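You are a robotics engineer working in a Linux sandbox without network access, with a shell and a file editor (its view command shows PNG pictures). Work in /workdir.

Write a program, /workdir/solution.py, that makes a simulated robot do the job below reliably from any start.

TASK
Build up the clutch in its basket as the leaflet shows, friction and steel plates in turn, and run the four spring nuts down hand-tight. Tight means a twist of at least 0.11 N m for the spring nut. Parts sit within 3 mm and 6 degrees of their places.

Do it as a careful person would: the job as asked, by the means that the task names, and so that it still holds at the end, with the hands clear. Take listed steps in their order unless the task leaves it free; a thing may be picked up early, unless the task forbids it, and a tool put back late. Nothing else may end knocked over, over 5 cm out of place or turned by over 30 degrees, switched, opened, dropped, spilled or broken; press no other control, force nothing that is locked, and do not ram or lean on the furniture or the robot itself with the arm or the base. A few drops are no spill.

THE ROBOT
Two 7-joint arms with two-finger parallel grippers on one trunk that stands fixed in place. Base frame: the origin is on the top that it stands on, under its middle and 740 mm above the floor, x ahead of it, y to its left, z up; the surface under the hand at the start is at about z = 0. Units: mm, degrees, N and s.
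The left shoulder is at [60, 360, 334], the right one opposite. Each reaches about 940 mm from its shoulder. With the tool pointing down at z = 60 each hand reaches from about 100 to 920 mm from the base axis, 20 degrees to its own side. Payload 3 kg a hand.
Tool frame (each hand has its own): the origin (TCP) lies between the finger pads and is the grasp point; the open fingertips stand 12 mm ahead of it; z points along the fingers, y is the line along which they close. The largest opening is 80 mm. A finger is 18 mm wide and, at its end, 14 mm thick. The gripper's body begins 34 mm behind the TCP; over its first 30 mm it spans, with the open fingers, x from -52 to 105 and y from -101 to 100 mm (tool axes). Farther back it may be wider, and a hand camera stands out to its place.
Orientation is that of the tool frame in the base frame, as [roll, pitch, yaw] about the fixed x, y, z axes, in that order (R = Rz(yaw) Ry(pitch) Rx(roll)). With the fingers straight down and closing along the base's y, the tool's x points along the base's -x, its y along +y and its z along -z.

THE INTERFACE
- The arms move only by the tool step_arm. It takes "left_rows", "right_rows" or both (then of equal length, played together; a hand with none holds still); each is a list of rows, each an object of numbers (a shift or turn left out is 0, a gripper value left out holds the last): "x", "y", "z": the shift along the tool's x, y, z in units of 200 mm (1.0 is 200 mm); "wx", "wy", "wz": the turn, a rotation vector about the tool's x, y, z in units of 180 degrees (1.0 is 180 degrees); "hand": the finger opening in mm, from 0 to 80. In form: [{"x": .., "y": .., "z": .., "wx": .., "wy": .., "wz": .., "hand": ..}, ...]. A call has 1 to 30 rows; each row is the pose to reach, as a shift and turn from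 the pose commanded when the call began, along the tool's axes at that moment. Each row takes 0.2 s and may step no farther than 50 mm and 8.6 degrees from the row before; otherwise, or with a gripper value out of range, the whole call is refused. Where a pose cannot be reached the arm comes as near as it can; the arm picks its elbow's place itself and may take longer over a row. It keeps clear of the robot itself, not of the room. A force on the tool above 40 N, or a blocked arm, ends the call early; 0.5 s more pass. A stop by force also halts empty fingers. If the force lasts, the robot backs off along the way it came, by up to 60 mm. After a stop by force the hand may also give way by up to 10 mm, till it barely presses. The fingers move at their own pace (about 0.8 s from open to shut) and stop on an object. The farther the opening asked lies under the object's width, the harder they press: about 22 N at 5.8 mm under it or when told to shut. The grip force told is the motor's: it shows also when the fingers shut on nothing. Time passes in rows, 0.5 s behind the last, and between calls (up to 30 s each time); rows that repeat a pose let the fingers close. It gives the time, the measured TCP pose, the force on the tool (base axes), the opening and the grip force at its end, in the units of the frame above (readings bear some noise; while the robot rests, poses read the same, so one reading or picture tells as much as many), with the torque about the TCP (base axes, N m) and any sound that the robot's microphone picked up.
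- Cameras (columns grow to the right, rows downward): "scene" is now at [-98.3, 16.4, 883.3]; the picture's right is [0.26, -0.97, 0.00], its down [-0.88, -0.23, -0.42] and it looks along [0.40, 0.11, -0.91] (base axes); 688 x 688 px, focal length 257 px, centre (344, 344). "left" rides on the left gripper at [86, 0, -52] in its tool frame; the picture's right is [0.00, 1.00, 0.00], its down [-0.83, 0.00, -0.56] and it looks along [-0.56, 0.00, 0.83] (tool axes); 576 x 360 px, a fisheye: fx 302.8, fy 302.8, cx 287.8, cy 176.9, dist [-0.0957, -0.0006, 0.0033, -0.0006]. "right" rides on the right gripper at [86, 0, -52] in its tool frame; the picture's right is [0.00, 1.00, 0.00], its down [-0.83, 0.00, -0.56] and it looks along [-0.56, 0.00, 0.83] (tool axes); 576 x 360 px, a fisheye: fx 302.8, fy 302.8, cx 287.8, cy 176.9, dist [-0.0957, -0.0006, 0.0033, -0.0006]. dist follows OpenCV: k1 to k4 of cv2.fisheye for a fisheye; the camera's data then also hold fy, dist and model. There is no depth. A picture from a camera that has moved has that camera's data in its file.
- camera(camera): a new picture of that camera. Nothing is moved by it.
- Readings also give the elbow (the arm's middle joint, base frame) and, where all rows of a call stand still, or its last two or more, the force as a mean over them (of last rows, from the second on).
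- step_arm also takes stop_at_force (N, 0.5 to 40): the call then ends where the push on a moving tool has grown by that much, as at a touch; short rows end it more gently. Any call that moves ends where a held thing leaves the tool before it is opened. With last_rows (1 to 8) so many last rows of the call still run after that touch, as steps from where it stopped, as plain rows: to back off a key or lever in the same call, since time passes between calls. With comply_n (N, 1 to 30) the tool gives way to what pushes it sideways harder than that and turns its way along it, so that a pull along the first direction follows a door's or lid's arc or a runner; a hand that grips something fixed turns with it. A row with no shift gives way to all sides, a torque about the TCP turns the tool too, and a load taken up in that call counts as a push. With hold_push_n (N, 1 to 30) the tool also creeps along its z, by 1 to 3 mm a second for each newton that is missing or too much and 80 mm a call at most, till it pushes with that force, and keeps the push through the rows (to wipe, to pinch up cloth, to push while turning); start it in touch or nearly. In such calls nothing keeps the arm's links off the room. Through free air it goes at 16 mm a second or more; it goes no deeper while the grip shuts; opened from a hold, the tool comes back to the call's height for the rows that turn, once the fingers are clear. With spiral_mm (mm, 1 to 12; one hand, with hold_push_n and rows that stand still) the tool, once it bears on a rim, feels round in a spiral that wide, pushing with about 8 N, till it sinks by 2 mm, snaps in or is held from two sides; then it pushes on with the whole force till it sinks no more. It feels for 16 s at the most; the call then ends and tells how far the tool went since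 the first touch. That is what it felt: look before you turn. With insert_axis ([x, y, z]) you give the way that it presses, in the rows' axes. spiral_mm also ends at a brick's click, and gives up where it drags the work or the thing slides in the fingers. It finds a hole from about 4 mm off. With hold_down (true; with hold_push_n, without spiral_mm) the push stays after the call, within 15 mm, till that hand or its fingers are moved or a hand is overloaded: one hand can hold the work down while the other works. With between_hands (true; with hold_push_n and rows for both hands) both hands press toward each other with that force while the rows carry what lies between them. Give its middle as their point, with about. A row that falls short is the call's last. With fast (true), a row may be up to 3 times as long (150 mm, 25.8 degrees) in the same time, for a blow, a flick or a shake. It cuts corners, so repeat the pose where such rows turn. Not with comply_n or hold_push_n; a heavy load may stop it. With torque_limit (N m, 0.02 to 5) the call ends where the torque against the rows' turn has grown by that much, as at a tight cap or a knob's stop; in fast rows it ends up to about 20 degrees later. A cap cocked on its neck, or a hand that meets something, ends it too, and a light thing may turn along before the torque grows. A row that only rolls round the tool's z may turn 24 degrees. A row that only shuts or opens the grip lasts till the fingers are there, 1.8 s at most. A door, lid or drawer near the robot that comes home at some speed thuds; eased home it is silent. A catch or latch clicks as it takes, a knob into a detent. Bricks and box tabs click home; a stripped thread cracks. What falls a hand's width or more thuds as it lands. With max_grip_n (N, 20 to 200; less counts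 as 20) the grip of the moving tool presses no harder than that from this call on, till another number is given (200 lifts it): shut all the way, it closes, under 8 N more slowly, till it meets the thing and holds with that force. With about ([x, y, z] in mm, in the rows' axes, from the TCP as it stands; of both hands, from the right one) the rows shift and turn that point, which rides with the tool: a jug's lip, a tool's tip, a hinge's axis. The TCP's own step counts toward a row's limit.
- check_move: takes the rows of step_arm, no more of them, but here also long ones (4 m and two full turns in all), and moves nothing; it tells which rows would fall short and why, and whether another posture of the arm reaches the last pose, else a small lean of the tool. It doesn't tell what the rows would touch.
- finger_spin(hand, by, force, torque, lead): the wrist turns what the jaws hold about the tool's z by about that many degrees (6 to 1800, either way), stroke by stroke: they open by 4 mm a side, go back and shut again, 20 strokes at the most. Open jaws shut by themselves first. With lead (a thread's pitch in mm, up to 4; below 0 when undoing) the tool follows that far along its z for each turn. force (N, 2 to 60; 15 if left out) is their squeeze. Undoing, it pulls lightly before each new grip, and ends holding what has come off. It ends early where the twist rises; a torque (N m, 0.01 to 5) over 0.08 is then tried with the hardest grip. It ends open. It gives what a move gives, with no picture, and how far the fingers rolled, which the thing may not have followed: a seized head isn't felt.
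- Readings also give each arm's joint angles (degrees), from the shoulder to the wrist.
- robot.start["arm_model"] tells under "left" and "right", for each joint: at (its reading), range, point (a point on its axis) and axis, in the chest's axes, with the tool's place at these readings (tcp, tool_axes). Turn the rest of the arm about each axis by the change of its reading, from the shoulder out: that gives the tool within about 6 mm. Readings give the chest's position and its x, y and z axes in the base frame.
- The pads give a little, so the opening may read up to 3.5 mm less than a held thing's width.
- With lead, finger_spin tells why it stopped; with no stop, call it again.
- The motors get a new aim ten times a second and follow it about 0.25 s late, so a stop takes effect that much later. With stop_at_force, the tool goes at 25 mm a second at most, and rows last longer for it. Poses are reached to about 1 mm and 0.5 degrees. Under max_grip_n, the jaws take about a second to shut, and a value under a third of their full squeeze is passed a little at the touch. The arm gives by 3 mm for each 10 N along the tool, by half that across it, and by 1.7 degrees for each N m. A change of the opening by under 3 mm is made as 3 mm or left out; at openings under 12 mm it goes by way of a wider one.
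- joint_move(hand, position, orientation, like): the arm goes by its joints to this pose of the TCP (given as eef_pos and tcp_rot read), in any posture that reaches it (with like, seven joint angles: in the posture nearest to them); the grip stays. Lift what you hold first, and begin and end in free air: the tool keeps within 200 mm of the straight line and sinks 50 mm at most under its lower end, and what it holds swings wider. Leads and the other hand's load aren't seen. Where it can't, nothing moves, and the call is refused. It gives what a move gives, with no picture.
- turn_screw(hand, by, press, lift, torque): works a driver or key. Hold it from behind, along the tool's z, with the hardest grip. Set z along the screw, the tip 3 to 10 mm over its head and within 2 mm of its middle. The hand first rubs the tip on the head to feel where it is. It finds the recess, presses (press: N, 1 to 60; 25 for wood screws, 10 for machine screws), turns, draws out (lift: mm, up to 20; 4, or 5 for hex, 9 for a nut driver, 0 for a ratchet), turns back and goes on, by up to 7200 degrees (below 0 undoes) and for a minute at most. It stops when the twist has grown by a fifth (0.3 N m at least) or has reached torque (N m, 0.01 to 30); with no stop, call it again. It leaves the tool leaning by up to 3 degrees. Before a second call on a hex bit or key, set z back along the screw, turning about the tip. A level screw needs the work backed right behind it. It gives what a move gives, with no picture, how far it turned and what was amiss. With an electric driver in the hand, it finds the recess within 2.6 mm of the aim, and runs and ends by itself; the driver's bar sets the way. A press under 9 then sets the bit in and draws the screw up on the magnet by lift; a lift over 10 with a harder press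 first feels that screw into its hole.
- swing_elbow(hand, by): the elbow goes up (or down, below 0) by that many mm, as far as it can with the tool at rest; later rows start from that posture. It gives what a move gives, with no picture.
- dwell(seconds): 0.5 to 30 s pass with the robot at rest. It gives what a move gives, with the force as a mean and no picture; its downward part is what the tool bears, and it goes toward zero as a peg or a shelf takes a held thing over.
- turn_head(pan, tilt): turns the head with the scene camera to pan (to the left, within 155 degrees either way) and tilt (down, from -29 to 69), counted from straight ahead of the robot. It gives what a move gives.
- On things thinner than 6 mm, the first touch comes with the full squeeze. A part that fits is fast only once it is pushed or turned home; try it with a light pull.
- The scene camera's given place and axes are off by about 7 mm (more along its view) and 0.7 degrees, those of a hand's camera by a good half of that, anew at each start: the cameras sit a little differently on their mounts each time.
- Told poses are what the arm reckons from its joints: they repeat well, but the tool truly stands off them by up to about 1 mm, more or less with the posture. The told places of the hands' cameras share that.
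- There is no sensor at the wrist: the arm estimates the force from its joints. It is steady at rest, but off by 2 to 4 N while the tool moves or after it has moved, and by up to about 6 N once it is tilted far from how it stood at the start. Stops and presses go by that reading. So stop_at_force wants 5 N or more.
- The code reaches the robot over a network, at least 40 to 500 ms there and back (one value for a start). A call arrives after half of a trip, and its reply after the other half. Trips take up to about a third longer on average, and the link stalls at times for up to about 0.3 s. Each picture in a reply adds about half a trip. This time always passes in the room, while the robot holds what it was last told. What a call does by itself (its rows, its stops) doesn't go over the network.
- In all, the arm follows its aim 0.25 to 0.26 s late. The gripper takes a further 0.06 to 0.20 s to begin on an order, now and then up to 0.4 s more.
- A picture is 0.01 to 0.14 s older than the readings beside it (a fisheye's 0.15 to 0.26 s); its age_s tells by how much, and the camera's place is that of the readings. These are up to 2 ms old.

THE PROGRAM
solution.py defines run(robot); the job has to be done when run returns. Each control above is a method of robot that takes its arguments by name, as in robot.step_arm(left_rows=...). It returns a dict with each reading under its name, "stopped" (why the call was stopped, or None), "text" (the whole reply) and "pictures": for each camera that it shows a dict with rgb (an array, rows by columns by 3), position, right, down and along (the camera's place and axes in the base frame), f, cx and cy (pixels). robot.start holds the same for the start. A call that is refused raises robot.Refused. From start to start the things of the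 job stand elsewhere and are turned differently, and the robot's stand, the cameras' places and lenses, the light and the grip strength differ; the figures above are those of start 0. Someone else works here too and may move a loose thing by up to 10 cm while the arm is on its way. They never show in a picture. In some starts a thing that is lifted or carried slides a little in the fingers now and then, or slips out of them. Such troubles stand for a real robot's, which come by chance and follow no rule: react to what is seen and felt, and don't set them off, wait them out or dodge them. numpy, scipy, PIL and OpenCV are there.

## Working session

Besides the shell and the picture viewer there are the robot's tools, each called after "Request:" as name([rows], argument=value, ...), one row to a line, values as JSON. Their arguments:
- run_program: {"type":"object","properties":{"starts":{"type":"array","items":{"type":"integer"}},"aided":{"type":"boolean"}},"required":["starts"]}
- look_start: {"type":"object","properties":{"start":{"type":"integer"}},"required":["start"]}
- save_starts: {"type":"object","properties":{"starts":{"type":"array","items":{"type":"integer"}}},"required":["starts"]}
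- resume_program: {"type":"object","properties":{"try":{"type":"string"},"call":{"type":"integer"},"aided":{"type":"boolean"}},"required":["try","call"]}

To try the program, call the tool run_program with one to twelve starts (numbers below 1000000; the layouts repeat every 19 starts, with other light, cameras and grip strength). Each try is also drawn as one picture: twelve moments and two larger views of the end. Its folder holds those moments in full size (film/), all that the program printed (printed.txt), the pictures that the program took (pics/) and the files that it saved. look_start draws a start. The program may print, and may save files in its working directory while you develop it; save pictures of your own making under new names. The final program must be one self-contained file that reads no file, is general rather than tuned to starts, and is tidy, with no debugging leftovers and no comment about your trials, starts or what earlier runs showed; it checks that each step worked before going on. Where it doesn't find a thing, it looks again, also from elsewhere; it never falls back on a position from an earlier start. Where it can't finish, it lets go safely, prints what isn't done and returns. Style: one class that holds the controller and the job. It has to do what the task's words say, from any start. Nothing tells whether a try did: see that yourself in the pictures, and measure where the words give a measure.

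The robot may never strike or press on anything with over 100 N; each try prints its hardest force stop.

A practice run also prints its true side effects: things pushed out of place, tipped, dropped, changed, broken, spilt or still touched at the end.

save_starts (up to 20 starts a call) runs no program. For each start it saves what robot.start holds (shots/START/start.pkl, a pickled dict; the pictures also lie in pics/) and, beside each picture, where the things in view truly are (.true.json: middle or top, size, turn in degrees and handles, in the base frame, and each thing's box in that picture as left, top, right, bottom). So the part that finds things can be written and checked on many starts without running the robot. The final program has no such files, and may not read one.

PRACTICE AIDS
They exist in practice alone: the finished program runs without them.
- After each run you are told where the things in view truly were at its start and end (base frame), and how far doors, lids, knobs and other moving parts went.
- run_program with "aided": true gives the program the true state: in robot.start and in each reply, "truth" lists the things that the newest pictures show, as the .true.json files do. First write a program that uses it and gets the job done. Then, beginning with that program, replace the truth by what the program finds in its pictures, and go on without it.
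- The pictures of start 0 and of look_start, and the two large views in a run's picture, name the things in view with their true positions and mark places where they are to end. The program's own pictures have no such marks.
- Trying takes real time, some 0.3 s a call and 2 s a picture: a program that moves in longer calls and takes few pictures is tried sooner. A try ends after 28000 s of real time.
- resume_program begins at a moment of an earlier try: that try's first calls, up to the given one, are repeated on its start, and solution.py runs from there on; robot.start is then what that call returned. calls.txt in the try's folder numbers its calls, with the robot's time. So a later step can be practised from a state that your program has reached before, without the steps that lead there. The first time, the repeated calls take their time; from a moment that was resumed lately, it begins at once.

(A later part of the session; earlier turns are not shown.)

```bash
cd /workdir; cat src/e_job.py
```

```text
class ClutchJob:
    """The controller of both arms and the job: find each part, fetch it, fit it and check that it sits."""

    def __init__(self, robot):
        self.robot, self.state = robot, robot.start
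        self.aim = {hand: self.told(hand) for hand in PARKS}
        self.base = {hand: np.add(robot.start['arm_model'][hand]['point'][0], robot.start['chest position'])
                     for hand in PARKS}
        self.mount = {hand: np.eye(4) for hand in PARKS}
        self.parked = set()
        self.site = None
        self.floor = np.zeros(MAP_SIZE, np.float32)
        self.seen_site = {}
        self.loose = []
        self.last_seen = {}
        self.misses = []
        self.fitted = []
        self.load = None

    # ------------------------------------------------------------ moving

    def told(self, hand):
        T = pose(*self.state[f'{hand}_eef_pos'])
        T[:3, :3] = Rotation.from_euler('xyz', self.state[f'{hand}_tcp_rot'], degrees=True).as_matrix()
        return T

    def width(self, hand):
        return self.state[f'{hand}_grip_width']

    def obey(self, hand, reply):
        """Takes over the reply to a call in which the robot chose the hand's way itself."""
        self.state = reply
        self.aim[hand] = self.told(hand)

    def rows(self, hand, path, opening=None):
        extra = {} if opening is None else {'hand': float(np.clip(opening, 0, 80))}
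        changes = [numbers(inverse(self.aim[hand]) @ T) / np.repeat([200, 180], 3) for T in path]
        return {f'{hand}_rows': [dict(zip(('x', 'y', 'z', 'wx', 'wy', 'wz'), c.tolist()), **extra) for c in changes]}

    def move(self, hand, *goals, pace=40.0, opening=None, rest=0, **options):
        """Goes straight from goal to goal, pace mm a row; tells whether the hand got through."""
        path = line([self.aim[hand], *goals], pace)
        path += path[-1:] * rest
        self.parked.discard(hand)
        for rows in (path[i:i + 30] for i in range(0, len(path), 30)):
            self.state = self.robot.step_arm(**self.rows(hand, rows, opening), **options)
            told, passed = self.told(hand), [self.aim[hand], *rows]
            lag = numbers(inverse(rows[-1]) @ told)
            if self.state['stopped']:
                self.aim[hand] = min(line(passed, 0.2), key=lambda T: np.linalg.norm(T[:3, 3] - told[:3, 3]))
                return False
            if np.abs(lag).max() > 2.5 and any('out of reach' in key for key in self.state):
                self.aim[hand] = told
                return False
            # Rows count from the pose last commanded, which is never told: the readings keep its estimate true.
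            whole, last = (np.linalg.norm(T[:3, 3] - rows[-1][:3, 3]) for T in (passed[0], passed[-2]))
            settled = whole > 3 and last < 13
            self.aim[hand] = rows[-1] @ pose(*lag * 0.5 * settled)
        return True

    def rise(self, hand, by, **options):
        return self.move(hand, nudged(self.aim[hand], 0, 0, by), **options)

    def set_fingers(self, hand, opening):
        self.move(hand, self.aim[hand], opening=opening)

    def around(self, hand, T):
        """A pose as distance and bearing from the arm's base, height, the wrist's turn from that bearing, and pitch."""
        x, y = T[:2, 3] - self.base[hand][:2]
        bearing, fingers = np.degrees(np.arctan2(y, x)), (pose(rz=-heading(T)) @ T)[:3, 2]
        return np.array([np.hypot(x, y), bearing, T[2, 3], wrap(MIRROR[hand] * (heading(T) - bearing) - 45) + 45,
                         np.degrees(np.arctan2(-fingers[0], -fingers[2]))])

    def from_around(self, hand, distance, bearing, z, turn, pitch):
        x, y = self.base[hand][:2] + distance * pose(rz=bearing)[:2, 0]
        return tool(x, y, z, bearing + MIRROR[hand] * turn, pitch)

    def arc(self, hand, first, last, pace):
        """Poses from one to the other that swing round the arm's base and keep the wrist within its range."""
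        a, b = self.around(hand, first), self.around(hand, last)
        change = np.abs(b - a)
        length = np.linalg.norm([change[0], np.radians(change[1]) * max(a[0], b[0]), change[2]])
        count = int(max(length, 5 * np.hypot((b - a) @ [0, 1, 0, MIRROR[hand], 0], change[4])) / pace) + 1
        return [self.from_around(hand, *p) for p in np.linspace(a, b, count + 1)[1:-1]] + [last]

    def travel(self, hand, goal, opening=None):
        """Goes up, over to above the goal and down to it, no higher than the things on the way demand."""
        heights = self.heights()
        heights = widened(heights * (heights < TRUNK), 12)
        body = np.vstack([hand_points(w) for w in (self.width(hand), opening or self.width(hand))])
        if self.load is not None:
            body = np.vstack([body, carry(self.load.held, PARTS[self.load.kind].points)])
        path = [self.aim[hand], *self.arc(hand, self.aim[hand], goal, 32)]
        need = np.array([np.clip(12 - room(heights, T, body), 0, 200) for T in path])
        index = np.arange(len(path))
        need = np.maximum(need, np.maximum(need[np.maximum(index - 1, 0)], need[np.minimum(index + 1, index[-1])]))
        lifts = np.max(need - 14 * abs(index[:, None] - index), axis=1)
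        path = [nudged(T, 0, 0, lift) for T, lift in zip(path, lifts)]
        if lifts[0] > 10 and not self.move(hand, path[0], pace=25 if self.load is None else 12):
            return False
        return self.move(hand, *path[1:], path[-1], goal, opening=opening, rest=1)

    def can_reach(self, hand, *goals):
        """Whether the arm can go through these poses, if need be after taking up a fresh posture."""
        self.make_way(hand)
        if np.abs(self.state[f'{hand}_joint angles'])[[2, 4]].max() > 55:
            self.park(hand)
        path = [T for first, last in zip([self.aim[hand], *goals], goals) for T in self.arc(hand, first, last, 200)]
        try:
            if 'every row is in reach' in self.robot.check_move(**self.rows(hand, path[-30:]))['text']:
                return True
        except self.robot.Refused:
            pass
        if hand in self.parked:
            return False
        self.park(hand)
        return self.can_reach(hand, *goals)

    def park(self, hand):
        """Takes the hand out of the way and gives the arm its plain posture, with the elbow up."""
        if hand in self.parked:
            return
        home, (_, bearing, _, turn, _) = self.from_around(hand, *PARKS[hand]), PARKS[hand]
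        if not self.travel(hand, home):
            self.rise(hand, max(230 - self.aim[hand][2, 3], 0), pace=20)
        if self.aim[hand][2, 3] > 150:
            angles = Rotation.from_matrix(home[:3, :3]).as_euler('xyz', degrees=True)
            with suppress(self.robot.Refused):
                self.obey(hand, self.robot.joint_move(hand=hand, position=home[:3, 3].tolist(), orientation=angles.tolist(),
                                                      like=[MIRROR[hand] * bearing, -25, 0, 140, 0, 65, -turn]))
        self.parked.add(hand)

    def make_way(self, hand):
        self.park('left' if hand == 'right' else 'right')

    # ------------------------------------------------------------ what is where

    def set_site(self, basket):
        """Fixes the frame of the basket's axis at table height, and with it the map of the board."""
        self.site = pose(*basket[:2, 3], rz=wrap(heading(basket), 90))
        self.seen_site = dict.fromkeys(PARKS, self.site)
        self.fitted = [Record(kind='basket', pose=pose(z=PARTS['basket'].height / 2))]
        self.floor[:] = 0
        for x0, x1, y0, y1, top in BOXES:
            paint(self.floor, carry(self.site, block(x0, x1, y0, y1, 0, 0, 1000)), top)
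        for x, y, radius, top in POSTS:
            paint(self.floor, carry(self.site, circle(x, y, radius)), top)
        paint(self.floor, carry(self.site, block(-70, 70, -70, 70, 0, 0, 1000)), 26)
        paint(self.floor, carry(self.site, circle(0, 0, 69)), 43)
        paint(self.floor, carry(self.site, circle(0, 0, 63)), PARTS['basket'].height)
        paint(self.floor, circle(0, 0, 52), TRUNK)
        paint(self.floor, block(-150, 800, -750, -468, 0, 0, 2000), 140)

    def heights(self, *ignore):
        """The height map of the board with all that stands on it."""
        heights = self.floor.copy()
        things = [(t.kind, t.pose) for t in self.loose if not any(t is other for other in ignore)]
        for kind, T in things + [(t.kind, self.site @ t.pose) for t in self.fitted[1:]]:
            points = carry(T, PARTS[kind].points)
            for top in np.unique(np.ceil(points[:, 2])) if PARTS[kind].radius > 30 else [points[:, 2].max()]:
                paint(heights, points[points[:, 2] > top - 1] if PARTS[kind].radius > 30 else points, top)
        return heights

    # ------------------------------------------------------------ seeing

    def look(self, hand):
        picture = self.robot.camera(camera=hand)['pictures'][hand]
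        view = prepare(picture, CAMERA @ self.mount[hand], self.width(hand))
        view.eye, view.hand = inverse(view.told @ self.mount[hand]), hand
        return view

    def look_from(self, hand, lookout):
        self.make_way(hand)
        self.travel(hand, self.from_around(hand, *lookout), opening=80)
        return self.look(hand)

    def find_basket(self, views):
        part, found = PARTS['basket'], []
        for view in views:
            plane = ground(view, level=25)
            for (x, y, _), _ in list(zip(*seeds(plane, part, plane.known)))[:2]:
                guesses = [pose(x, y, part.height / 2, rz=yaw) for yaw in range(-20, 21, 5)]
                _, T = max((match(view, part, T, 24, (-12, -4, 4, 12), 2.6) for T in guesses), key=lambda m: m[0])
                share, T = refine(view, part, T, (5, 5, 5, 0.5, 0.5, 3), 5)
                found.append((share * np.mean(in_sight(view, carry(view.eye @ T, part.points))), T))
        share, T = max(found, key=lambda f: f[0], default=(0, None))
        return T if share > 0.25 else None

    def calibrate(self, hand):
        """Finds how the camera sits on the hand, from pictures of the basket all round."""
        distance, bearing = self.around(hand, self.site)[:2]
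        distance = max(distance, 350)
        for higher in (0, 25):
            views = [self.look_from(hand, (distance, bearing, z + higher, turn, pitch))
                     for z, turn, pitch in ((135, 0, 30), (130, -80, 0), (120, 45, 0), (145, 160, 0))]
            if self.solve_mount(hand, views):
                return views
        raise RuntimeError(f'the {hand} camera cannot be set up on the basket')

    def solve_mount(self, hand, views):
        part, basket = PARTS['basket'], self.site @ self.fitted[0].pose
        matrix, vector = [], []
        for view in views:
            view.eye = inverse(view.told)
            seen = refine(view, part, match(view, part, basket, 24, range(-16, 17, 4), 3)[1], (4, 4, 4, 1, 1, 2), 5)[1]
            matrix.append(np.c_[-view.told[:3, :3], np.eye(3)[:, :2]])
            vector.append(seen[:3, 3] - basket[:3, 3])
        first = np.linalg.lstsq(np.vstack(matrix), np.concatenate(vector), rcond=None)[0]
        mount, basket = pose(*first[:3]), nudged(basket, *first[3:])
        for reach in (7, 3):
            sights = [(view, part, lambda x, view=view, i=i: inverse(view.told @ pose(*x[10 + 6 * i:16 + 6 * i]) @ mount @ pose(*x[:6]))
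                       @ nudged(basket, *x[6:9], 0, 0, x[9]), ()) for i, view in enumerate(views)]
            x, shares = fit(sights, [3] * 3 + [0.5] * 3 + [2, 2, 0.5, 2] + ([0.35] * 3 + [0.1] * 3) * len(views), reach)
            mount, basket = mount @ pose(*x[:6]), nudged(basket, *x[6:9], 0, 0, x[9])
        if shares.min() < 0.3:
            return False
        self.mount[hand] = mount
        if hand == 'right':
            self.set_site(basket)
        return True

    def locate(self, view, kind, point, reach, votes=None):
        """The likeliest way in which a part of this kind lies on the line of sight to a point low down on it.

        One picture can mislead about a slim part: the votes of earlier ones for each of its ways count, too.
        """
        part, camera, tries = PARTS[kind], inverse(view.eye)[:3, 3], []
        near = height_at(self.floor, np.vstack([circle(*point[:2], r) for r in np.arange(0, part.radius + 15, 3)]))
        for level in np.intersect1d(near, [0, BOARD, RACK][:2 + (part.radius > 15)]):
            for index, way in enumerate(ways(kind)):
                up = -foot(part, way)
                x, y, _ = camera + (point - camera) * (level + min(up, 12) - camera[2]) / (point[2] - camera[2])
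                score, T = match(view, part, pose(x, y, level + up) @ way, reach)
                tries.append((score - 0.3 * self.misfit(part, T), index, T))
        count = 2 if part.radius > 15 else 4 if votes is None else len(ways(kind))
        shares, poses = np.zeros(len(ways(kind))), {}
        for _, index, T in sorted(tries, key=lambda t: -t[0])[:count]:
            share, T = refine(view, part, T, (2, 2, 0.3, 0.3, 0.3, 6))
            share -= 0.15 * self.misfit(part, T) + 0.05 * (lean(T) > 135)
            if share > shares[index]:
                shares[index], poses[index] = share, T
        if not poses:
            return Record(share=0)
        votes = shares + (0 if votes is None or part.radius > 15 else 0.6 * votes)
        best = max(poses, key=lambda index: votes[index])
        return Record(kind=kind, pose=poses[best], share=shares[best], votes=votes,
                      range=np.linalg.norm(poses[best][:3, 3] - camera))

    def misfit(self, part, T):
        """Whether the part would float over the board's map or be sunk into it."""
        points = carry(T, part.points)
        under = height_at(self.floor, points if part.radius > 15 else T[:3, 3] + circle(0, 0, 3)).max()
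        sunk = height_at(self.floor, T[:3, 3] + 0.7 * (points - T[:3, 3])) > foot(part, T) + 3
        return under < foot(part, T) - 3 or np.mean(sunk) > 0.06

    def missing(self, kind):
        return sum(s.kind == kind for s in STEPS[len(self.fitted) - 1:]) - sum(t.kind == kind for t in self.loose)

    def recheck(self, view, thing):
        """Finds a known thing anew in a picture, or else strikes it off the list."""
        point = thing.pose[:3, 3] - [0, 0, max(PARTS[thing.kind].height / 2 - 12, 0)]
        found = self.locate(view, thing.kind, point, 6, thing.votes)
        if found.share > (0.16 if lean(thing.pose) > 45 else 0.24):
            vars(thing).update(vars(found))
        else:
            self.forget(thing)

    def notice(self, view, wanted=None):
        """Brings the list of loose things up to date with a picture."""
        camera = inverse(view.eye)[:3, 3]
        for thing in list(self.loose):
            distance = np.linalg.norm(thing.pose[:3, 3] - camera)
            if thing is wanted or distance < 0.75 * thing.range and self.clear_view(view, thing):
                self.recheck(view, thing)
        for large in (True, False):
            kinds = {s.kind for s in STEPS[len(self.fitted) - 1:] if (PARTS[s.kind].radius > 15) == large}
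            if any(self.missing(kind) > 0 for kind in kinds):
                self.discover(view, [kind for kind in PARTS if kind in kinds], large)

    def discover(self, view, kinds, large):
        """Lists things of these kinds that a picture shows beside the known ones; a blot goes to its best match."""
        plane, offers = ground(view), []
        free = self.unexplained(view, plane.points, large)
        for kind in kinds:
            for point, likeness in list(zip(*seeds(plane, PARTS[kind], free)))[:7]:
                if np.mean(plane.known[np.linalg.norm(plane.points - point, axis=-1) < PARTS[kind].radius + 3]) > 0.85:
                    found = self.locate(view, kind, point, 8)
                    if found.share > 0.25 and found.share + likeness > PARTS[kind].proof:
                        offers.append((found.share + likeness, found))
        for _, found in sorted(offers, key=lambda offer: -offer[0]):
            radius = PARTS[found.kind].radius
            close = [t for t in self.loose if apart(t.pose, found.pose) < max(radius, PARTS[t.kind].radius) + 4]
            if all(PARTS[t.kind].radius < radius - 10 for t in close):
                self.loose = [t for t in self.loose if not any(t is c for c in close)] + [found]
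                found.votes *= 0
                self.recheck(view, found)

    def forget(self, thing):
        self.loose = [t for t in self.loose if t is not thing]

    def clear_view(self, view, thing):
        """Whether the thing, if it is still there, shows well in the picture."""
        others = [(PARTS[t.kind], view.eye @ t.pose) for t in self.loose if t is not thing and apart(t.pose, thing.pose) < 120]
        others.append((PARTS['basket'], view.eye @ self.site @ self.fitted[0].pose))
        sight = thing.pose[:3, 3] - inverse(view.eye)[:3, 3]
        points = carry(view.eye @ thing.pose, PARTS[thing.kind].points)
        return -sight[2] > 0.55 * np.linalg.norm(sight) and np.mean(in_sight(view, points, others)) > 0.9

    def unexplained(self, view, points, large):
        """Which points lie in the work area and are not hidden by a known thing (with large: by a large one)."""
        taken = np.zeros_like(view.valid)
        things = [(t.kind, t.pose) for t in self.loose if PARTS[t.kind].radius > 15 or not large]
        for kind, T in things + [(t.kind, self.site @ t.pose) for t in self.fitted]:
            pixels = project(view, carry(view.eye @ T, PARTS[kind].points[::3]))
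            pixels = pixels[np.abs(pixels - [view.cx, view.cy]).max(1) < 2 * view.f]
            if len(pixels):
                cv2.fillConvexPoly(taken, cv2.convexHull(np.int32(pixels)), 1)
        free = sample(taken, project(view, carry(view.eye, points)), cv2.INTER_NEAREST) == 0
        free &= (height_at(self.floor, points) < 22) & (points[..., 0] > 0) & (points[..., 1] < 660)
        for middle, radius in [(base[:2], 92) for base in self.base.values()] + [((0, 0), 75)]:
            free &= np.linalg.norm(points[..., :2] - middle, axis=-1) > radius
        return free
```

```bash
cd /workdir; cat src/f_work.py
```

```text
    def survey(self):
        """Finds the basket, sets up both cameras on it and lists the loose parts."""
        views = [self.look_from('right', lookout) for lookout in LOOKOUTS['right']]
        basket = self.find_basket(views[::-1][:2])
        for lookout in MORE_LOOKOUTS['right']:
            if basket is None:
                basket = self.find_basket([self.look_from('right', lookout)])
        if basket is None:
            raise RuntimeError('the basket is not to be found')
        self.set_site(basket)
        views += self.calibrate('right')[:1]
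        views += [self.look_from('left', lookout) for lookout in LOOKOUTS['left']] + self.calibrate('left')[:1]
        for view in views:
            view.eye = inverse(view.told @ self.mount[view.hand])
            self.notice(view)
        for kind in ('hub', 'pressure plate'):
            self.search(kind)

    def search(self, kind, near=None):
        """Looks round, beginning near a given pose, until a loose part of this kind is known."""
        lookouts = [(hand, lookout) for hand in PARKS for lookout in LOOKOUTS[hand] + MORE_LOOKOUTS[hand]]
        if near is None:
            near = self.last_seen.get(kind, self.site @ pose(y=250 if PARTS[kind].radius > 50 else -300))
        lookouts.sort(key=lambda at: apart(self.from_around(at[0], *at[1]) @ CAMERA, near)
                      + 150 * (at[0] in self.parked))
        for hand, lookout in lookouts:
            if any(thing.kind == kind for thing in self.loose):
                break
            self.notice(self.look_from(hand, lookout))
        return [thing for thing in self.loose if thing.kind == kind]

    # ------------------------------------------------------------ planning

    def strain(self, hand, T):
        """A rough cost of a pose for the arm; infinite where it is plainly out of reach."""
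        fingers, turn = T[:3, 2], self.around(hand, T)[3]
        to_shoulder = self.base[hand] - T[:3, 3] + 207 * fingers
        aside = to_shoulder - (to_shoulder @ fingers) * fingers
        to_shoulder -= 88 * aside / np.linalg.norm(aside)
        stretch, level = np.linalg.norm(to_shoulder), np.hypot(*to_shoulder[:2])
        gap = min(np.linalg.norm(carry(T, point) - [*base[:2], FOOT_HEIGHT]) - distance
                  for point, distance in KEEP_OFF for base in self.base.values())
        if not (215 < stretch < 700 and -105 < turn < 195 and gap > -8):
            return np.inf
        forearm = np.arctan2(to_shoulder[2], level) + np.arccos((stretch ** 2 + 47600) / (786 * stretch))
        wrist = 78 + np.degrees(np.arcsin(fingers[:2] @ to_shoulder[:2] / level) - forearm)
        if wrist < -10:
            return np.inf
        return (12 * ((turn - 35) / 120) ** 2 + 0.4 * max(260 - stretch, stretch - 640, 0) + max(18 - wrist, 0)
                + 1.5 * max(12 - gap, 0) + 14 * (hand == 'left'))

    def grasp(self, thing, yaw, pitch, heights):
        """One way to take a thing, or None where the hand has no room."""
        part, grip, (x, y, z) = PARTS[thing.kind], GRIPS[thing.kind], thing.pose[:3, 3]
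        width, tips, slack = grip.width, grip.tips, grip.slack
        off = abs(wrap(yaw - facing(thing.pose), 90))
        askew = 0.4 * off * lying(thing.pose)
        if thing.kind == 'lifter' and off < 22:
            width, askew = LIFTER_WAIST, 5.0 + abs(pitch)
        if lean(thing.pose) > 45 and abs(pose(rz=yaw)[:3, 1] @ thing.pose[:3, 2]) < 0.7:
            T, slack = tool(x, y, z, yaw, pitch) @ pose(z=-10.3), 2.0
        else:
            if lying(thing.pose):
                width, tips, slack = part.height, 3.0, 7.0
            corner = 8.6 * np.cos(np.radians(pitch)) + 9 * abs(np.sin(np.radians(pitch)))
            T = tool(x, y, foot(part, thing.pose) + tips + corner, yaw, pitch) @ pose(z=8.6 - TIP)
        opening = width + askew + grip.opening - grip.width
        body = np.vstack([hand_points(width), hand_points(opening)[len(PALM):]])
        lift = max(0.5 - room_behind(heights[0], T, body), 0)
        if lift > slack:
            return None
        T = nudged(T, 0, 0, lift)
        tight = sum(room_behind(wider, T, body) < 0 for wider in heights[1:])
        return Record(pose=T, yaw=yaw, pitch=pitch, width=width + askew / 2, play=3 + askew / 2, opening=min(opening, 80),
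                      body=body, cost=0.4 * abs(pitch) + 3 * lift + 12 * tight + 8 * askew)

    def grasps(self, thing, heights):
        """The ways in which either hand may take a thing, the best first."""
        part, found = PARTS[thing.kind], []
        if lying(thing.pose):
            yaws = facing(thing.pose) + np.add.outer(range(0, 360, 90), (0, -22, 22)).ravel()
        else:
            yaws = facing(thing.pose) + GRIPS[thing.kind].turn + np.arange(0, 360, 45 if thing.kind == 'lifter' else part.period or 15)
        steepest = 60 if part.radius < 15 else 40 if part.height > 15 else 10 * (thing.kind not in RINGS)
        for yaw, pitch in product(yaws, [pitch for pitch in PITCHES if abs(pitch) <= steepest]):
            take = self.grasp(thing, yaw, pitch, heights)
            for hand in PARKS if take else ():
                again = sum(miss.hand == hand and apart(miss.pose, take.pose) < 15 and abs(wrap(miss.yaw - yaw)) < 25
                            and abs(miss.pitch - pitch) < 12 for miss in self.misses)
                cost = take.cost + 40 * again + self.strain(hand, take.pose)
                found.append(Record(**{**vars(take), 'cost': cost}, hand=hand, thing=thing))
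        return sorted((take for take in found if take.cost < np.inf), key=lambda take: take.cost)

    def support(self, step):
        """The fitted part that locates a step's part."""
        return [thing for thing in self.fitted if thing.kind == step.on][-1]

    def seat(self, step, support):
        """A step's part in its place, given the pose of the part that locates it."""
        x, y, _ = carry(pose(*support[:2, 3], rz=heading(support)), [*step.place, 0])
        return pose(x, y, step.foot + PARTS[step.kind].height / 2, rz=heading(support))

    def hand_at(self, step, support, held, yaw):
        """The hand's pose, turned near yaw, that sets the held part in its place."""
        part, seat = PARTS[step.kind], self.seat(step, support)
        lying = tool(0, 0, 0, yaw) @ held
        twist = heading(lying) - heading(seat)
        return seat @ pose(rz=twist - (wrap(twist, part.period) if part.period else 0)) @ inverse(held)

    def way_in(self, step, take, held):
        """The hand's pose with the part in its place, for a part held upright from above."""
        if take.pitch or lean(take.pose @ held) > 10 or step.kind == 'nut' and take.hand == 'left':
            return None
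        support = self.seen_site[take.hand] @ self.support(step).pose
        goals = [self.hand_at(step, support, held, heading(self.site) + GRIPS[step.kind].turn + yaw)
                 for yaw in range(0, 360, 90)]
        goal = min(goals, key=lambda T: self.strain(take.hand, T))
        return goal if self.strain(take.hand, goal) < np.inf else None

    def spare_places(self, thing):
        """The nearest free places from which the right hand could take a thing from above."""
        part, turn, found = PARTS[thing.kind], heading(self.site) + GRIPS[thing.kind].turn, []
        for x, y, z in carry(self.site, SMALL_PLACES if part.radius < 40 else LARGE_PLACES):
            there = pose(x, y, z)
            if (min(self.strain('right', tool(x, y, z + 30, turn + yaw)) for yaw in range(0, 360, 90)) < 10
                    and height_at(self.floor, circle(x, y, max(part.radius + 2, 16))).max() < z + 1
                    and all(apart(t.pose, there) > (30 if t is thing else PARTS[t.kind].radius + max(part.radius + 12, 34))
                            for t in self.loose)):
                found.append(there)
        return sorted(found, key=lambda there: apart(there, thing.pose))[:6]

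    def way_down(self, take, held, heights, places, stand):
        """The hand's pose that sets a part down at one of the places, standing or lying."""
        kind, part, best, least = take.thing.kind, PARTS[take.thing.kind], None, np.inf
        for pitch in PITCHES:
            tilt = lean(tool(0, 0, 0, 0, pitch) @ held)
            off = abs(tilt - 90) if not stand else min(tilt, 180 - tilt) if kind == 'spring' else tilt
            if off > (11 if part.radius < 10 else 5):
                continue
            for place, yaw in product(places, range(0, 360, 30 if part.radius < 30 else 15)):
                P = tool(0, 0, 0, yaw, pitch) @ held
                T = tool(*place[:3, 3] - [*P[:2, 3], foot(part, P)], yaw, pitch)
                outward = P[:3, 2] @ pose(rz=self.around('right', T)[1])[:3, 0]
                cost = (self.strain(take.hand, T) + 0.3 * abs(pitch) + 2 * off + 0.04 * apart(T, take.pose)
                        + (0 if stand else 40 * (1 - (abs(outward) if kind == 'spring' else outward)))
                        + (abs(wrap(heading(P) - heading(self.site), part.period)) if part.period else 0))
                lift = max(1 - room_behind(heights, T, take.body), 0) if cost < least else np.inf
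                if lift < 3 and cost + 8 * lift < least:
                    best, least = nudged(T, 0, 0, lift), cost + 8 * lift
        return best

    def maps(self, *ignore):
        heights = self.heights(*ignore)
        return [widened(heights, margin) for margin in (1, 3, 5)]

    def plan(self, things, step=None):
        """How to fit one of the things at once, else how to set it down better; None if none can be taken."""
        options = []
        for thing in things:
            heights, places = self.maps(thing), self.spare_places(thing)
            options += [(take, heights[2], places) for take in self.grasps(thing, heights)]
        options.sort(key=lambda option: option[0].cost)
        for aim in ('fit', 'stand', 'lay')[step is None:]:
            refused = []
            for take, heights, places in options:
                if sum(other.thing is take.thing and other.hand == take.hand for other in refused) > 15:
                    continue
                held, above = inverse(take.pose) @ take.thing.pose, backed(take.pose, LOOK_HEIGHT)
                goal = (self.way_in(step, take, held) if aim == 'fit'
                        else self.way_down(take, held, heights, places, aim == 'stand'))
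                if goal is not None:
                    if self.can_reach(take.hand, above, take.pose, above, nudged(goal, 0, 0, 50), goal):
                        return Record(**vars(take), aim=aim, goal=goal)
                    refused.append(take)
        return None

    def plan_clearing(self, things):
        """How to take away the neighbour that is most in the way of the things."""
        def hindrance(other):
            return (sum(len(self.grasps(t, self.maps(t, other))) - count for t, count in zip(things, counts) if t is not other)
                    - min(apart(t.pose, other.pose) for t in things if t is not other) / 200)

        counts = [len(self.grasps(thing, self.maps(thing))) for thing in things]
        others = [t for t in self.loose if any(0 < apart(t.pose, wanted.pose) < 140 for wanted in things)]
        return next(filter(None, (self.plan([other]) for other in sorted(others, key=hindrance, reverse=True))), None)

    # ------------------------------------------------------------ handling

    def lower(self, hand, *goals, pace=2, force=6):
        """Feels down to the last of the poses; tells how far above it the hand has come to rest."""
        self.move(hand, *goals, pace=pace, stop_at_force=force)
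        return self.told(hand)[2, 3] - goals[-1][2, 3]

    def holding(self, hand, play=3):
        return abs(self.width(hand) - self.load.width) < play

    def let_go(self, hand, rise=LOOK_HEIGHT):
        self.set_fingers(hand, self.load.opening)
        self.load = None
        self.move(hand, backed(self.aim[hand], 12), backed(self.aim[hand], rise), pace=12, rest=1)

    def keeps_hold(self, hand):
        """Whether the load is still in the hand; if it has slipped out, looks for it below."""
        if self.load is not None and not self.holding(hand):
            self.last_seen[self.load.kind] = self.told(hand)
            self.load.opening = 80
            self.let_go(hand, max(150 - self.aim[hand][2, 3], 12))
            self.notice(self.look(hand))
        return self.load is not None

    def bring(self, hand, goal):
        """Carries the load to a pose, at the second go from a fresh posture; tells whether it has arrived."""
        for _ in range(2):
            arrived = self.travel(hand, goal)
            if not self.keeps_hold(hand) or arrived:
                return self.load is not None
            self.park(hand)
            if not self.keeps_hold(hand):
                break
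        return False

    def pick(self, plan):
        """Looks at the planned thing from close by and lifts it; tells whether the hand holds it."""
        hand, thing, expected = plan.hand, plan.thing, plan.thing.pose
        self.last_seen[thing.kind] = expected
        self.misses.append(plan)
        if not self.travel(hand, backed(plan.pose, LOOK_HEIGHT), min(plan.opening + abs(plan.pitch) / 2, 80)):
            return False
        far = self.look(hand)
        self.notice(far, thing)
        if not any(t is thing for t in self.loose):
            return False
        period = (180 if thing.kind == 'spring' else 360) if lying(expected) else PARTS[thing.kind].period
        turn = wrap(facing(thing.pose) - facing(expected), period) if period else 0
        if apart(thing.pose, expected) > 12 or abs(turn) > 20 or abs(lean(thing.pose) - lean(expected)) > 45:
            self.misses.pop()
            return False
        take = self.grasp(thing, plan.yaw + turn, plan.pitch, self.maps(thing))
        if take is None:
            return False
        self.move(hand, backed(take.pose, 30), opening=take.opening, pace=12, rest=1)
        self.forget(thing)
        if not self.grip(hand, thing, take, far):
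            self.notice(self.look(hand))
            return False
        self.misses.pop()
        self.move(hand, backed(take.pose, 30), pace=12)
        return self.keeps_hold(hand)

    def grip(self, hand, thing, take, far):
        """Goes down round a thing and grips it; if that fails, goes up again empty."""
        if self.lower(hand, *[backed(take.pose, rise) for rise in (4.5, 3, 1.5, 0)], pace=4) > 1.6:
            self.move(hand, backed(take.pose, LOOK_HEIGHT), pace=12, rest=1)
            return False
        self.set_fingers(hand, 0 if take.opening > take.width else take.width + 9)
        self.load = Record(kind=thing.kind, width=take.width, opening=take.opening, pose=take.pose, hand=hand)
        if not self.holding(hand, take.play):
            self.let_go(hand)
            return False
        self.load.width = self.width(hand)
        self.load.held = self.measure_hold(far, self.look(hand), PARTS[thing.kind], thing.pose)
        return True

    def measure_hold(self, far, near, part, seen):
        """The part's pose in the hand, from the pictures before and after gripping; the fingers have centred it."""
        hand = self.told(near.hand)
        held = inverse(hand) @ seen
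        centring = pose(y=-held[1, 3])

        def before(x):
            return hand @ nudged(held, *x[:6])

        def after(x):
            return nudged(centring @ held, x[0] + x[6], x[7], x[2], x[3], x[4], x[5] + x[8])

        x, _ = fit([(far, part, lambda x: far.eye @ before(x), ()), (near, part, lambda x: near.eye @ hand @ after(x), ())],
                   (1.5, 1.5, 0.7, 0.4, 0.4, 1.5, 0.2 + 0.5 * (part.radius > 30), 0.5, 2))
        return after(x)

    def has_slid(self, view):
        """Whether the picture shows that the load has slid down or twisted in the fingers; if so, books its new hold."""
        part, hand = PARTS[self.load.kind], self.told(view.hand)
        tries = [match(view, part, nudged(hand @ self.load.held, rz=twist), 1.5, np.arange(-14, 1))
                 for twist in ((-6, -3, 0, 3, 6) if part.period else (0,))]
        share, T = refine(view, part, max(tries, key=lambda found: found[0])[1], (0.7, 0.7, 1.5, 2.5, 2.5, 2), 3.5)
        slid = share > refine(view, part, hand @ self.load.held, HOLD_SPREAD, 3.5)[0] + 0.08
        if slid:
            self.load.held = inverse(hand) @ T
        return slid

    def set_down(self, hand, goal):
        """Carries the load to a free place and leaves it there."""
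        kind = self.load.kind
        if not self.bring(hand, backed(goal, 20)):
            return
        gap = self.lower(hand, nudged(goal, 0, 0, -0.5))
        if not self.keeps_hold(hand) or gap > 2 and not self.state['stopped']:
            return
        thing = Record(kind=kind, pose=self.told(hand) @ self.load.held, share=0, range=0)
        thing.votes = np.array([0.15 * (way[:3, 2] @ thing.pose[:3, 2] > 0.9) for way in ways(kind)])
        self.load.opening += 8 * (PARTS[kind].radius < 10)
        self.let_go(hand)
        self.last_seen[kind] = thing.pose
        self.loose.append(thing)
        self.notice(self.look(hand), thing)

    def sight_assembly(self, view, kind, placed, spread):
        """Fits one part and the assembly to a picture; brings the assembly up to date, gives the part's share and pose."""
        site = self.seen_site[view.hand]
        guides = [thing for thing in self.fitted if any(thing.kind == step.on for step in STEPS)]
        solids = [(PARTS[t.kind], view.eye @ site @ t.pose, t) for t in self.fitted] + [(PARTS[kind], view.eye @ placed, None)]

        def shifted(x):
            return nudged(site, *x[6:9], 0, 0, x[9])

        def moved(x, i):
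            return nudged(guides[i].pose, *x[10 + 3 * i:12 + 3 * i], 0, 0, 0, x[12 + 3 * i])

        def sight(kind, thing, where):
            return view, PARTS[kind], lambda x: view.eye @ where(x), [(p, T) for p, T, t in solids if t is not thing]

        sights = [sight(kind, None, lambda x: nudged(placed, *x[:6]))]
        sights += [sight(t.kind, t, lambda x, i=i: shifted(x) @ moved(x, i)) for i, t in enumerate(guides)]
        x, shares = fit(sights, [*spread, 1.5, 1.5, 0.4, 0.7] + [0.01] * 3 + [0.2, 0.2, 0.5] * (len(guides) - 1), 3.5)
        self.seen_site[view.hand] = shifted(x)
        for i, thing in enumerate(guides):
            thing.pose = moved(x, i)
        return Record(pose=nudged(placed, *x[:6]), share=shares[0], shares=shares)

    def insert(self, hand, step, goal):
        """Brings the load over its place, lines it up by eye and feels it in; tells whether it is down."""
        yaw, hover = heading(goal), step.entry + 4 - step.foot
        if not self.bring(hand, nudged(goal, 0, 0, ARRIVAL - step.foot)):
            return False
        for _ in range(3):
            self.move(hand, nudged(goal, 0, 0, hover), pace=5, stop_at_force=6, rest=1)
            if not self.keeps_hold(hand):
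                return False
            view = self.look(hand)
            if self.has_slid(view) and step.kind == 'nut':
                break
            seen = self.sight_assembly(view, step.kind, self.told(hand) @ self.load.held, HOLD_SPREAD)
            self.load.held = inverse(self.told(hand)) @ seen.pose
            goal = self.hand_at(step, self.seen_site[hand] @ self.support(step).pose, self.load.held, yaw)
            # Where the fingertips would come down on the assembly, they stop short and the part drops the rest.
            rest = max(step.ledge + TIP + 1.5 - goal[2, 3], THREAD_LENGTH * (step.kind == 'nut'), 0)
            push = 2.5 * (rest == 0 or step.kind == 'nut')
            bottom = nudged(goal, 0, 0, rest - push)
            gap = self.lower(hand, nudged(goal, 0, 0, hover - 1.5), bottom, force=8) - push
            if gap > 1.8 and self.holding(hand):
                gap = self.lower(hand, bottom, pace=1, force=13) - push
            if gap > 1.8 and self.holding(hand):
                self.obey(hand, self.robot.step_arm(**self.rows(hand, [self.aim[hand]] * 3), hold_push_n=8, spiral_mm=2.5))
                gap = self.told(hand)[2, 3] - goal[2, 3] - rest
            if gap <= 1.8:
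                if gap < -0.8 and not push:
                    self.rise(hand, 1.3)
                return True
        self.move(hand, nudged(goal, 0, 0, ARRIVAL - step.foot), pace=8)
        return False

    def tighten(self, hand, step):
        """Runs the nut down till it has resisted twice, then pulls it up with the hardest grip; tells if it resisted."""
        x, y, _ = self.seat(step, self.seen_site[hand] @ self.support(step).pose)[:3, 3]
        stops = 0
        for _ in range(8):
            if stops < 2:
                self.obey(hand, self.robot.finger_spin(hand=hand, by=720, torque=NUT_TORQUE, lead=THREAD_PITCH))
                stops += bool(self.state['stopped'])
                # The hand drifts as it spins: its open fingers go back straight and deep round the nut.
                self.lower(hand, tool(x, y, step.ledge + TIP + 2.5, heading(self.aim[hand])))
        self.obey(hand, self.robot.finger_spin(hand=hand, by=150, force=60, torque=2 * NUT_TORQUE))
        return stops > 0

    def sits(self, view, step):
        """Whether the picture shows the step's part in its place; if so, books it as fitted."""
        seat = self.seat(step, self.seen_site[view.hand] @ self.support(step).pose)
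        seen = self.sight_assembly(view, step.kind, seat, (0.8, 0.8, 1.5, 1.5, 1.5, 2))
        there, seat = inverse(self.seen_site[view.hand]) @ seen.pose, self.seat(step, self.support(step).pose)
        high, least = there[2, 3] - seat[2, 3], -1.1 if PARTS[step.kind].radius > 55 else -2
        if seen.share < 0.27 or apart(there, seat) > 2.5 or lean(there) > 4.5 or not least < high < 1.8:
            return False
        self.fitted.append(Record(kind=step.kind, pose=pose(*there[:2, 3], seat[2, 3], rz=heading(there))))
        return True

    def perched(self, view, step):
        """The step's part, if the picture shows it caught above its place (a nut: anywhere on its stud)."""
        part, site, least = PARTS[step.kind], self.seen_site[view.hand], -2 if step.kind == 'nut' else 1.5
        seat = self.seat(step, site @ self.support(step).pose)
        heights = np.arange(least, step.entry + 4 - step.foot, 2)
        tries = sorted((match(view, part, seat @ way, 6, heights) for way in ways(step.kind) if lean(way) < 1),
                       key=lambda found: -found[0])
        others = [(PARTS[t.kind], site @ t.pose) for t in self.fitted]
        share, T = max((refine(view, part, T, (1.5, 1.5, 2, 5, 5, 4), 4, others) for _, T in tries[:3]),
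                       key=lambda found: found[0])
        high = T[2, 3] - seat[2, 3]
        return Record(kind=step.kind, pose=T, share=share, high=high) if share > 0.3 and high > least else None

    def settle(self, hand, step, goal):
        """Lays the open fingertips on a caught plate and twists it to and fro till it drops."""
        top = nudged(goal, 0, 0, step.foot + PARTS[step.kind].height + TIP - goal[2, 3])
        self.move(hand, nudged(top, 0, 0, 30), opening=80, pace=10, rest=1)
        self.lower(hand, top)
        for turn in (12, -24, 12):
            path = line([self.aim[hand], nudged(self.aim[hand], 0, 0, 0, 0, 0, turn)], 1)
            self.obey(hand, self.robot.step_arm(**self.rows(hand, path + path[-1:] * 3), hold_push_n=6))
        self.move(hand, nudged(top, 0, 0, 30), pace=8)

    def take_again(self, hand, step, goal, thing, view):
        """Grips a part that is caught above its place as it was held before, tilted with it."""
        part, grip = PARTS[step.kind], GRIPS[step.kind]
        level = pose(*thing.pose[:3, 3], rz=heading(thing.pose))
        twist = wrap(heading(level) + grip.turn - heading(goal), part.period) if part.period and grip.turn else 0
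        height = level[2, 3] - part.height / 2 + grip.tips + grip.slack / 2 + TIP
        take = Record(pose=thing.pose @ inverse(level) @ tool(*level[:2, 3], height, heading(goal) + twist),
                      width=grip.width, play=3, opening=grip.opening)
        self.move(hand, nudged(take.pose, 0, 0, 20), opening=take.opening, pace=10, rest=1)
        return height - TIP > step.ledge and self.grip(hand, thing, take, view)

    def install(self, hand, step, goal):
        """Fits the load and makes sure of it; a part that is caught on the way in, or has slipped, is helped on."""
        on_thread = False
        for _ in range(4):
            firm = step.kind != 'nut'
            if self.load is not None and (on_thread or self.insert(hand, step, goal)):
                firm = firm or self.tighten(hand, step)
                self.let_go(hand, max(135 - self.aim[hand][2, 3], 30))
            if self.load is not None:
                return
            for height, turn in ((135, 0), (150, 35), (150, -35)):
                self.travel(hand, nudged(goal, 0, 0, max(height - goal[2, 3], 30), 0, 0, turn))
                view = self.look(hand)
                if firm and self.sits(view, step):
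                    return
                self.notice(view)
                thing = self.perched(view, step)
                if thing is not None:
                    break
            else:
                return
            on_thread = step.kind == 'nut' and thing.high < THREAD_LENGTH + 1.5
            if not self.take_again(hand, step, goal, thing, view) and step.kind in RINGS:
                self.settle(hand, step, goal)
        raise RuntimeError(f'the {step.kind} will not go into its place')

    # ------------------------------------------------------------ the job

    def work_on(self, step):
        """One go at a step: fits its part, or at least brings that nearer."""
        things = self.search(step.kind)
        if not things:
            raise RuntimeError(f'no {step.kind} is to be found')
        plan = self.plan(things, step) or self.plan_clearing(things)
        if plan is None:
            raise RuntimeError(f'no {step.kind} can be taken')
        if not self.pick(plan):
            return
        if plan.aim == 'fit':
            self.install(plan.hand, step, plan.goal)
        else:
            self.set_down(plan.hand, plan.goal)
        if self.keeps_hold(plan.hand):
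            self.set_down(plan.hand, self.load.pose)
        if self.load is not None:
            raise RuntimeError(f'the {self.load.kind} cannot be put down')

    def build(self):
        if self.site is None:
            self.survey()
        while len(self.fitted) <= len(STEPS):
            done = len(self.fitted)
            for _ in range(16):
                if len(self.fitted) == done:
                    self.work_on(STEPS[done - 1])
            if len(self.fitted) == done:
                raise RuntimeError(f'the {STEPS[done - 1].kind} could not be fitted')

    def run(self):
        try:
            self.build()
            print('The clutch is built up and its nuts are tight.')
        except (RuntimeError, self.robot.Refused) as trouble:
            print(f'Not finished: {trouble}. Still to fit:', ', '.join(s.kind for s in STEPS[max(len(self.fitted) - 1, 0):]))
        if self.load is not None:
            hand = self.load.hand
            self.lower(hand, nudged(self.aim[hand], 0, 0, TIP - self.aim[hand][2, 3]), pace=4)
            self.let_go(hand)
        for hand in PARKS:
            self.park(hand)


def run(robot):
    ClutchJob(robot).run()
```

```bash
cd /workdir; cat probe5.py; ls runs | tail -40; cat lg.sh; cat ed.py; cat mk.sh
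```

```text
from devrun import *
class P:
    def __init__(s,j):
        s.j=j; s.h='right'; s.R=j.robot; j.aim={h:j.told(h) for h in PARKS}; j.parked={'left'}; j.load=None
        st=STEPS[13]; s.x,s.y,_=j.seat(st,j.seen_site[s.h]@j.support(st).pose)[:3,3]
        j.travel(s.h,tool(s.x,s.y,136,135),50); s.gauge('start')
    def home(s,z=114,op=25,yaw=150,dx=0):
        j=s.j; j.move(s.h,*j.arc(s.h,j.aim[s.h],tool(s.x,s.y,max(j.aim[s.h][2,3],z),yaw),35),opening=op,max_grip_n=200); j.move(s.h,tool(s.x,s.y,z,yaw)@pose(dx),pace=4,rest=1)
    def gauge(s,tag):
        j=s.j; j.move(s.h,nudged(j.aim[s.h],0,0,136-j.aim[s.h][2,3]),opening=50,pace=8,rest=2); j.aim[s.h]=j.told(s.h); j.look(s.h); R=s.R
        t=[t for t in R.truth if t['name']=='spring nut' and t['centre'][2]>90]; h=[wrap(t['yaw'],90) for t in R.truth if t['name']=='clutch hub']
        log('GA',tag,[u['yaw']-h[0] for u in t],h)
    def roll(s,by,step,**kw):
        j=s.j; path=[j.aim[s.h]@pose(rz=np.sign(by)*step*i) for i in range(1,abs(by)//step+1)]
        j.obey(s.h,s.R.step_arm(**j.rows(s.h,path),**kw)); st=j.state
        return 'z%.1f F%.0f g%.0f w%.1f %s'%(j.told(s.h)[2,3],st['right_contact_force'][2],st['right_grip_force'],j.width(s.h),str(st['stopped'] or '')[:60])
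    def loosen(s,tag=False):
        s.home(yaw=90); s.j.set_fingers(s.h,0); s.roll(-40,8); s.j.set_fingers(s.h,25)
        if tag: s.gauge('loosened')
    def grip(s,z=114,g=20,by=96,step=8,dx=0,**kw):
        s.home(z,dx=dx); s.j.move(s.h,s.j.aim[s.h],opening=0,max_grip_n=g); r=s.roll(by,step,**kw); s.j.set_fingers(s.h,25); s.gauge('grip z%s g%s by%s step%s dx%s %s %s'%(z,g,by,step,dx,kw,r))
    def top(s,op,push,by=120,step=8):
        s.home(126,op); s.j.lower(s.h,tool(s.x,s.y,119,150))
        s.j.obey(s.h,s.R.step_arm(**s.j.rows(s.h,[s.j.aim[s.h]]*8),hold_push_n=push)); r=s.roll(by,step,hold_push_n=push); s.j.rise(s.h,12,pace=4); s.gauge('top op%s push%s %s'%(op,push,r))


def hook(j):
    p=P(j); h='right'
    def free():
        p.home(113,yaw=90); j.set_fingers(h,0); r=p.roll(-48,8,hold_push_n=20); j.set_fingers(h,25); j.rise(h,4,pace=2); p.gauge('freed '+r)
    def undo(g):
        p.home(yaw=90); j.move(h,j.aim[h],opening=0,max_grip_n=g); r=p.roll(-24,4); j.set_fingers(h,25); p.gauge('undo %d %s'%(g,r))
    def deep(z,g,n):
        p.home(114,yaw=45); out=[]
        for i in range(n):
            j.move(h,tool(p.x,p.y,z,52),opening=25,pace=2,rest=1); j.move(h,j.aim[h],opening=0,max_grip_n=g); out.append(p.roll(14,7)); j.set_fingers(h,25)
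        p.gauge('deep %s %s'%(z,out[-2:]))
    free(); p.grip(z=114); p.grip(z=113); deep(113,20,2); deep(111,20,3); deep(109,20,3); deep(107.5,20,3); undo(200)
    free(); p.grip(z=114,g=200); p.grip(z=112.6,g=200); free()
    p.grip(z=114); p.grip(z=113,hold_push_n=20); undo(20); undo(25); undo(200); undo(200)
024_start0
024_start11
024_start3
024_start7
025_start20
025_start21
025_start23
025_start24
025_start25
025_start26
025_start27
025_start28
025_start29
025_start30
025_start31
025_start32
026_start27
027_start22
027_start33
027_start34
027_start35
027_start36
027_start37
027_start44
027_start46
027_start48
027_start49
027_start50
027_start51
028_start35
029_start35
030_start34
031_start34
032_start34
033_start34
034_start34
035_start34
036_start34
037_start34
038_start34
#!/bin/sh
# compact view of a log
grep -av "gather" $1/log.txt | sed -e 's/site=<[^>]*> //; s/ ax [-0-9. ]*>/>/g; s/thing={.*} aim/aim/; s/stopped in row [0-9]* ([a-z]* hand): //; s/{kind=//; s/ pose=/ /' | grep -av "step_a [lr] .* w [0-9. ]*$" | cut -c1-${2:-250}
def sub(p,*pairs):
    p='/workdir/'+p; s=open(p).read()
    for a,b in zip(pairs[::2],pairs[1::2]):
        if isinstance(a,tuple):
            i=s.index(a[0]); k=s.index(a[1],i); s=s[:i]+b+s[k:]
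        else:
            assert s.count(a)==1,(s.count(a),a)
            s=s.replace(a,b)
    open(p,'w').write(s)
cd /workdir; cat src/a_geometry.py src/b_parts.py src/c_pictures.py src/d_room.py src/e_job.py src/f_*.py > clutch.py
```

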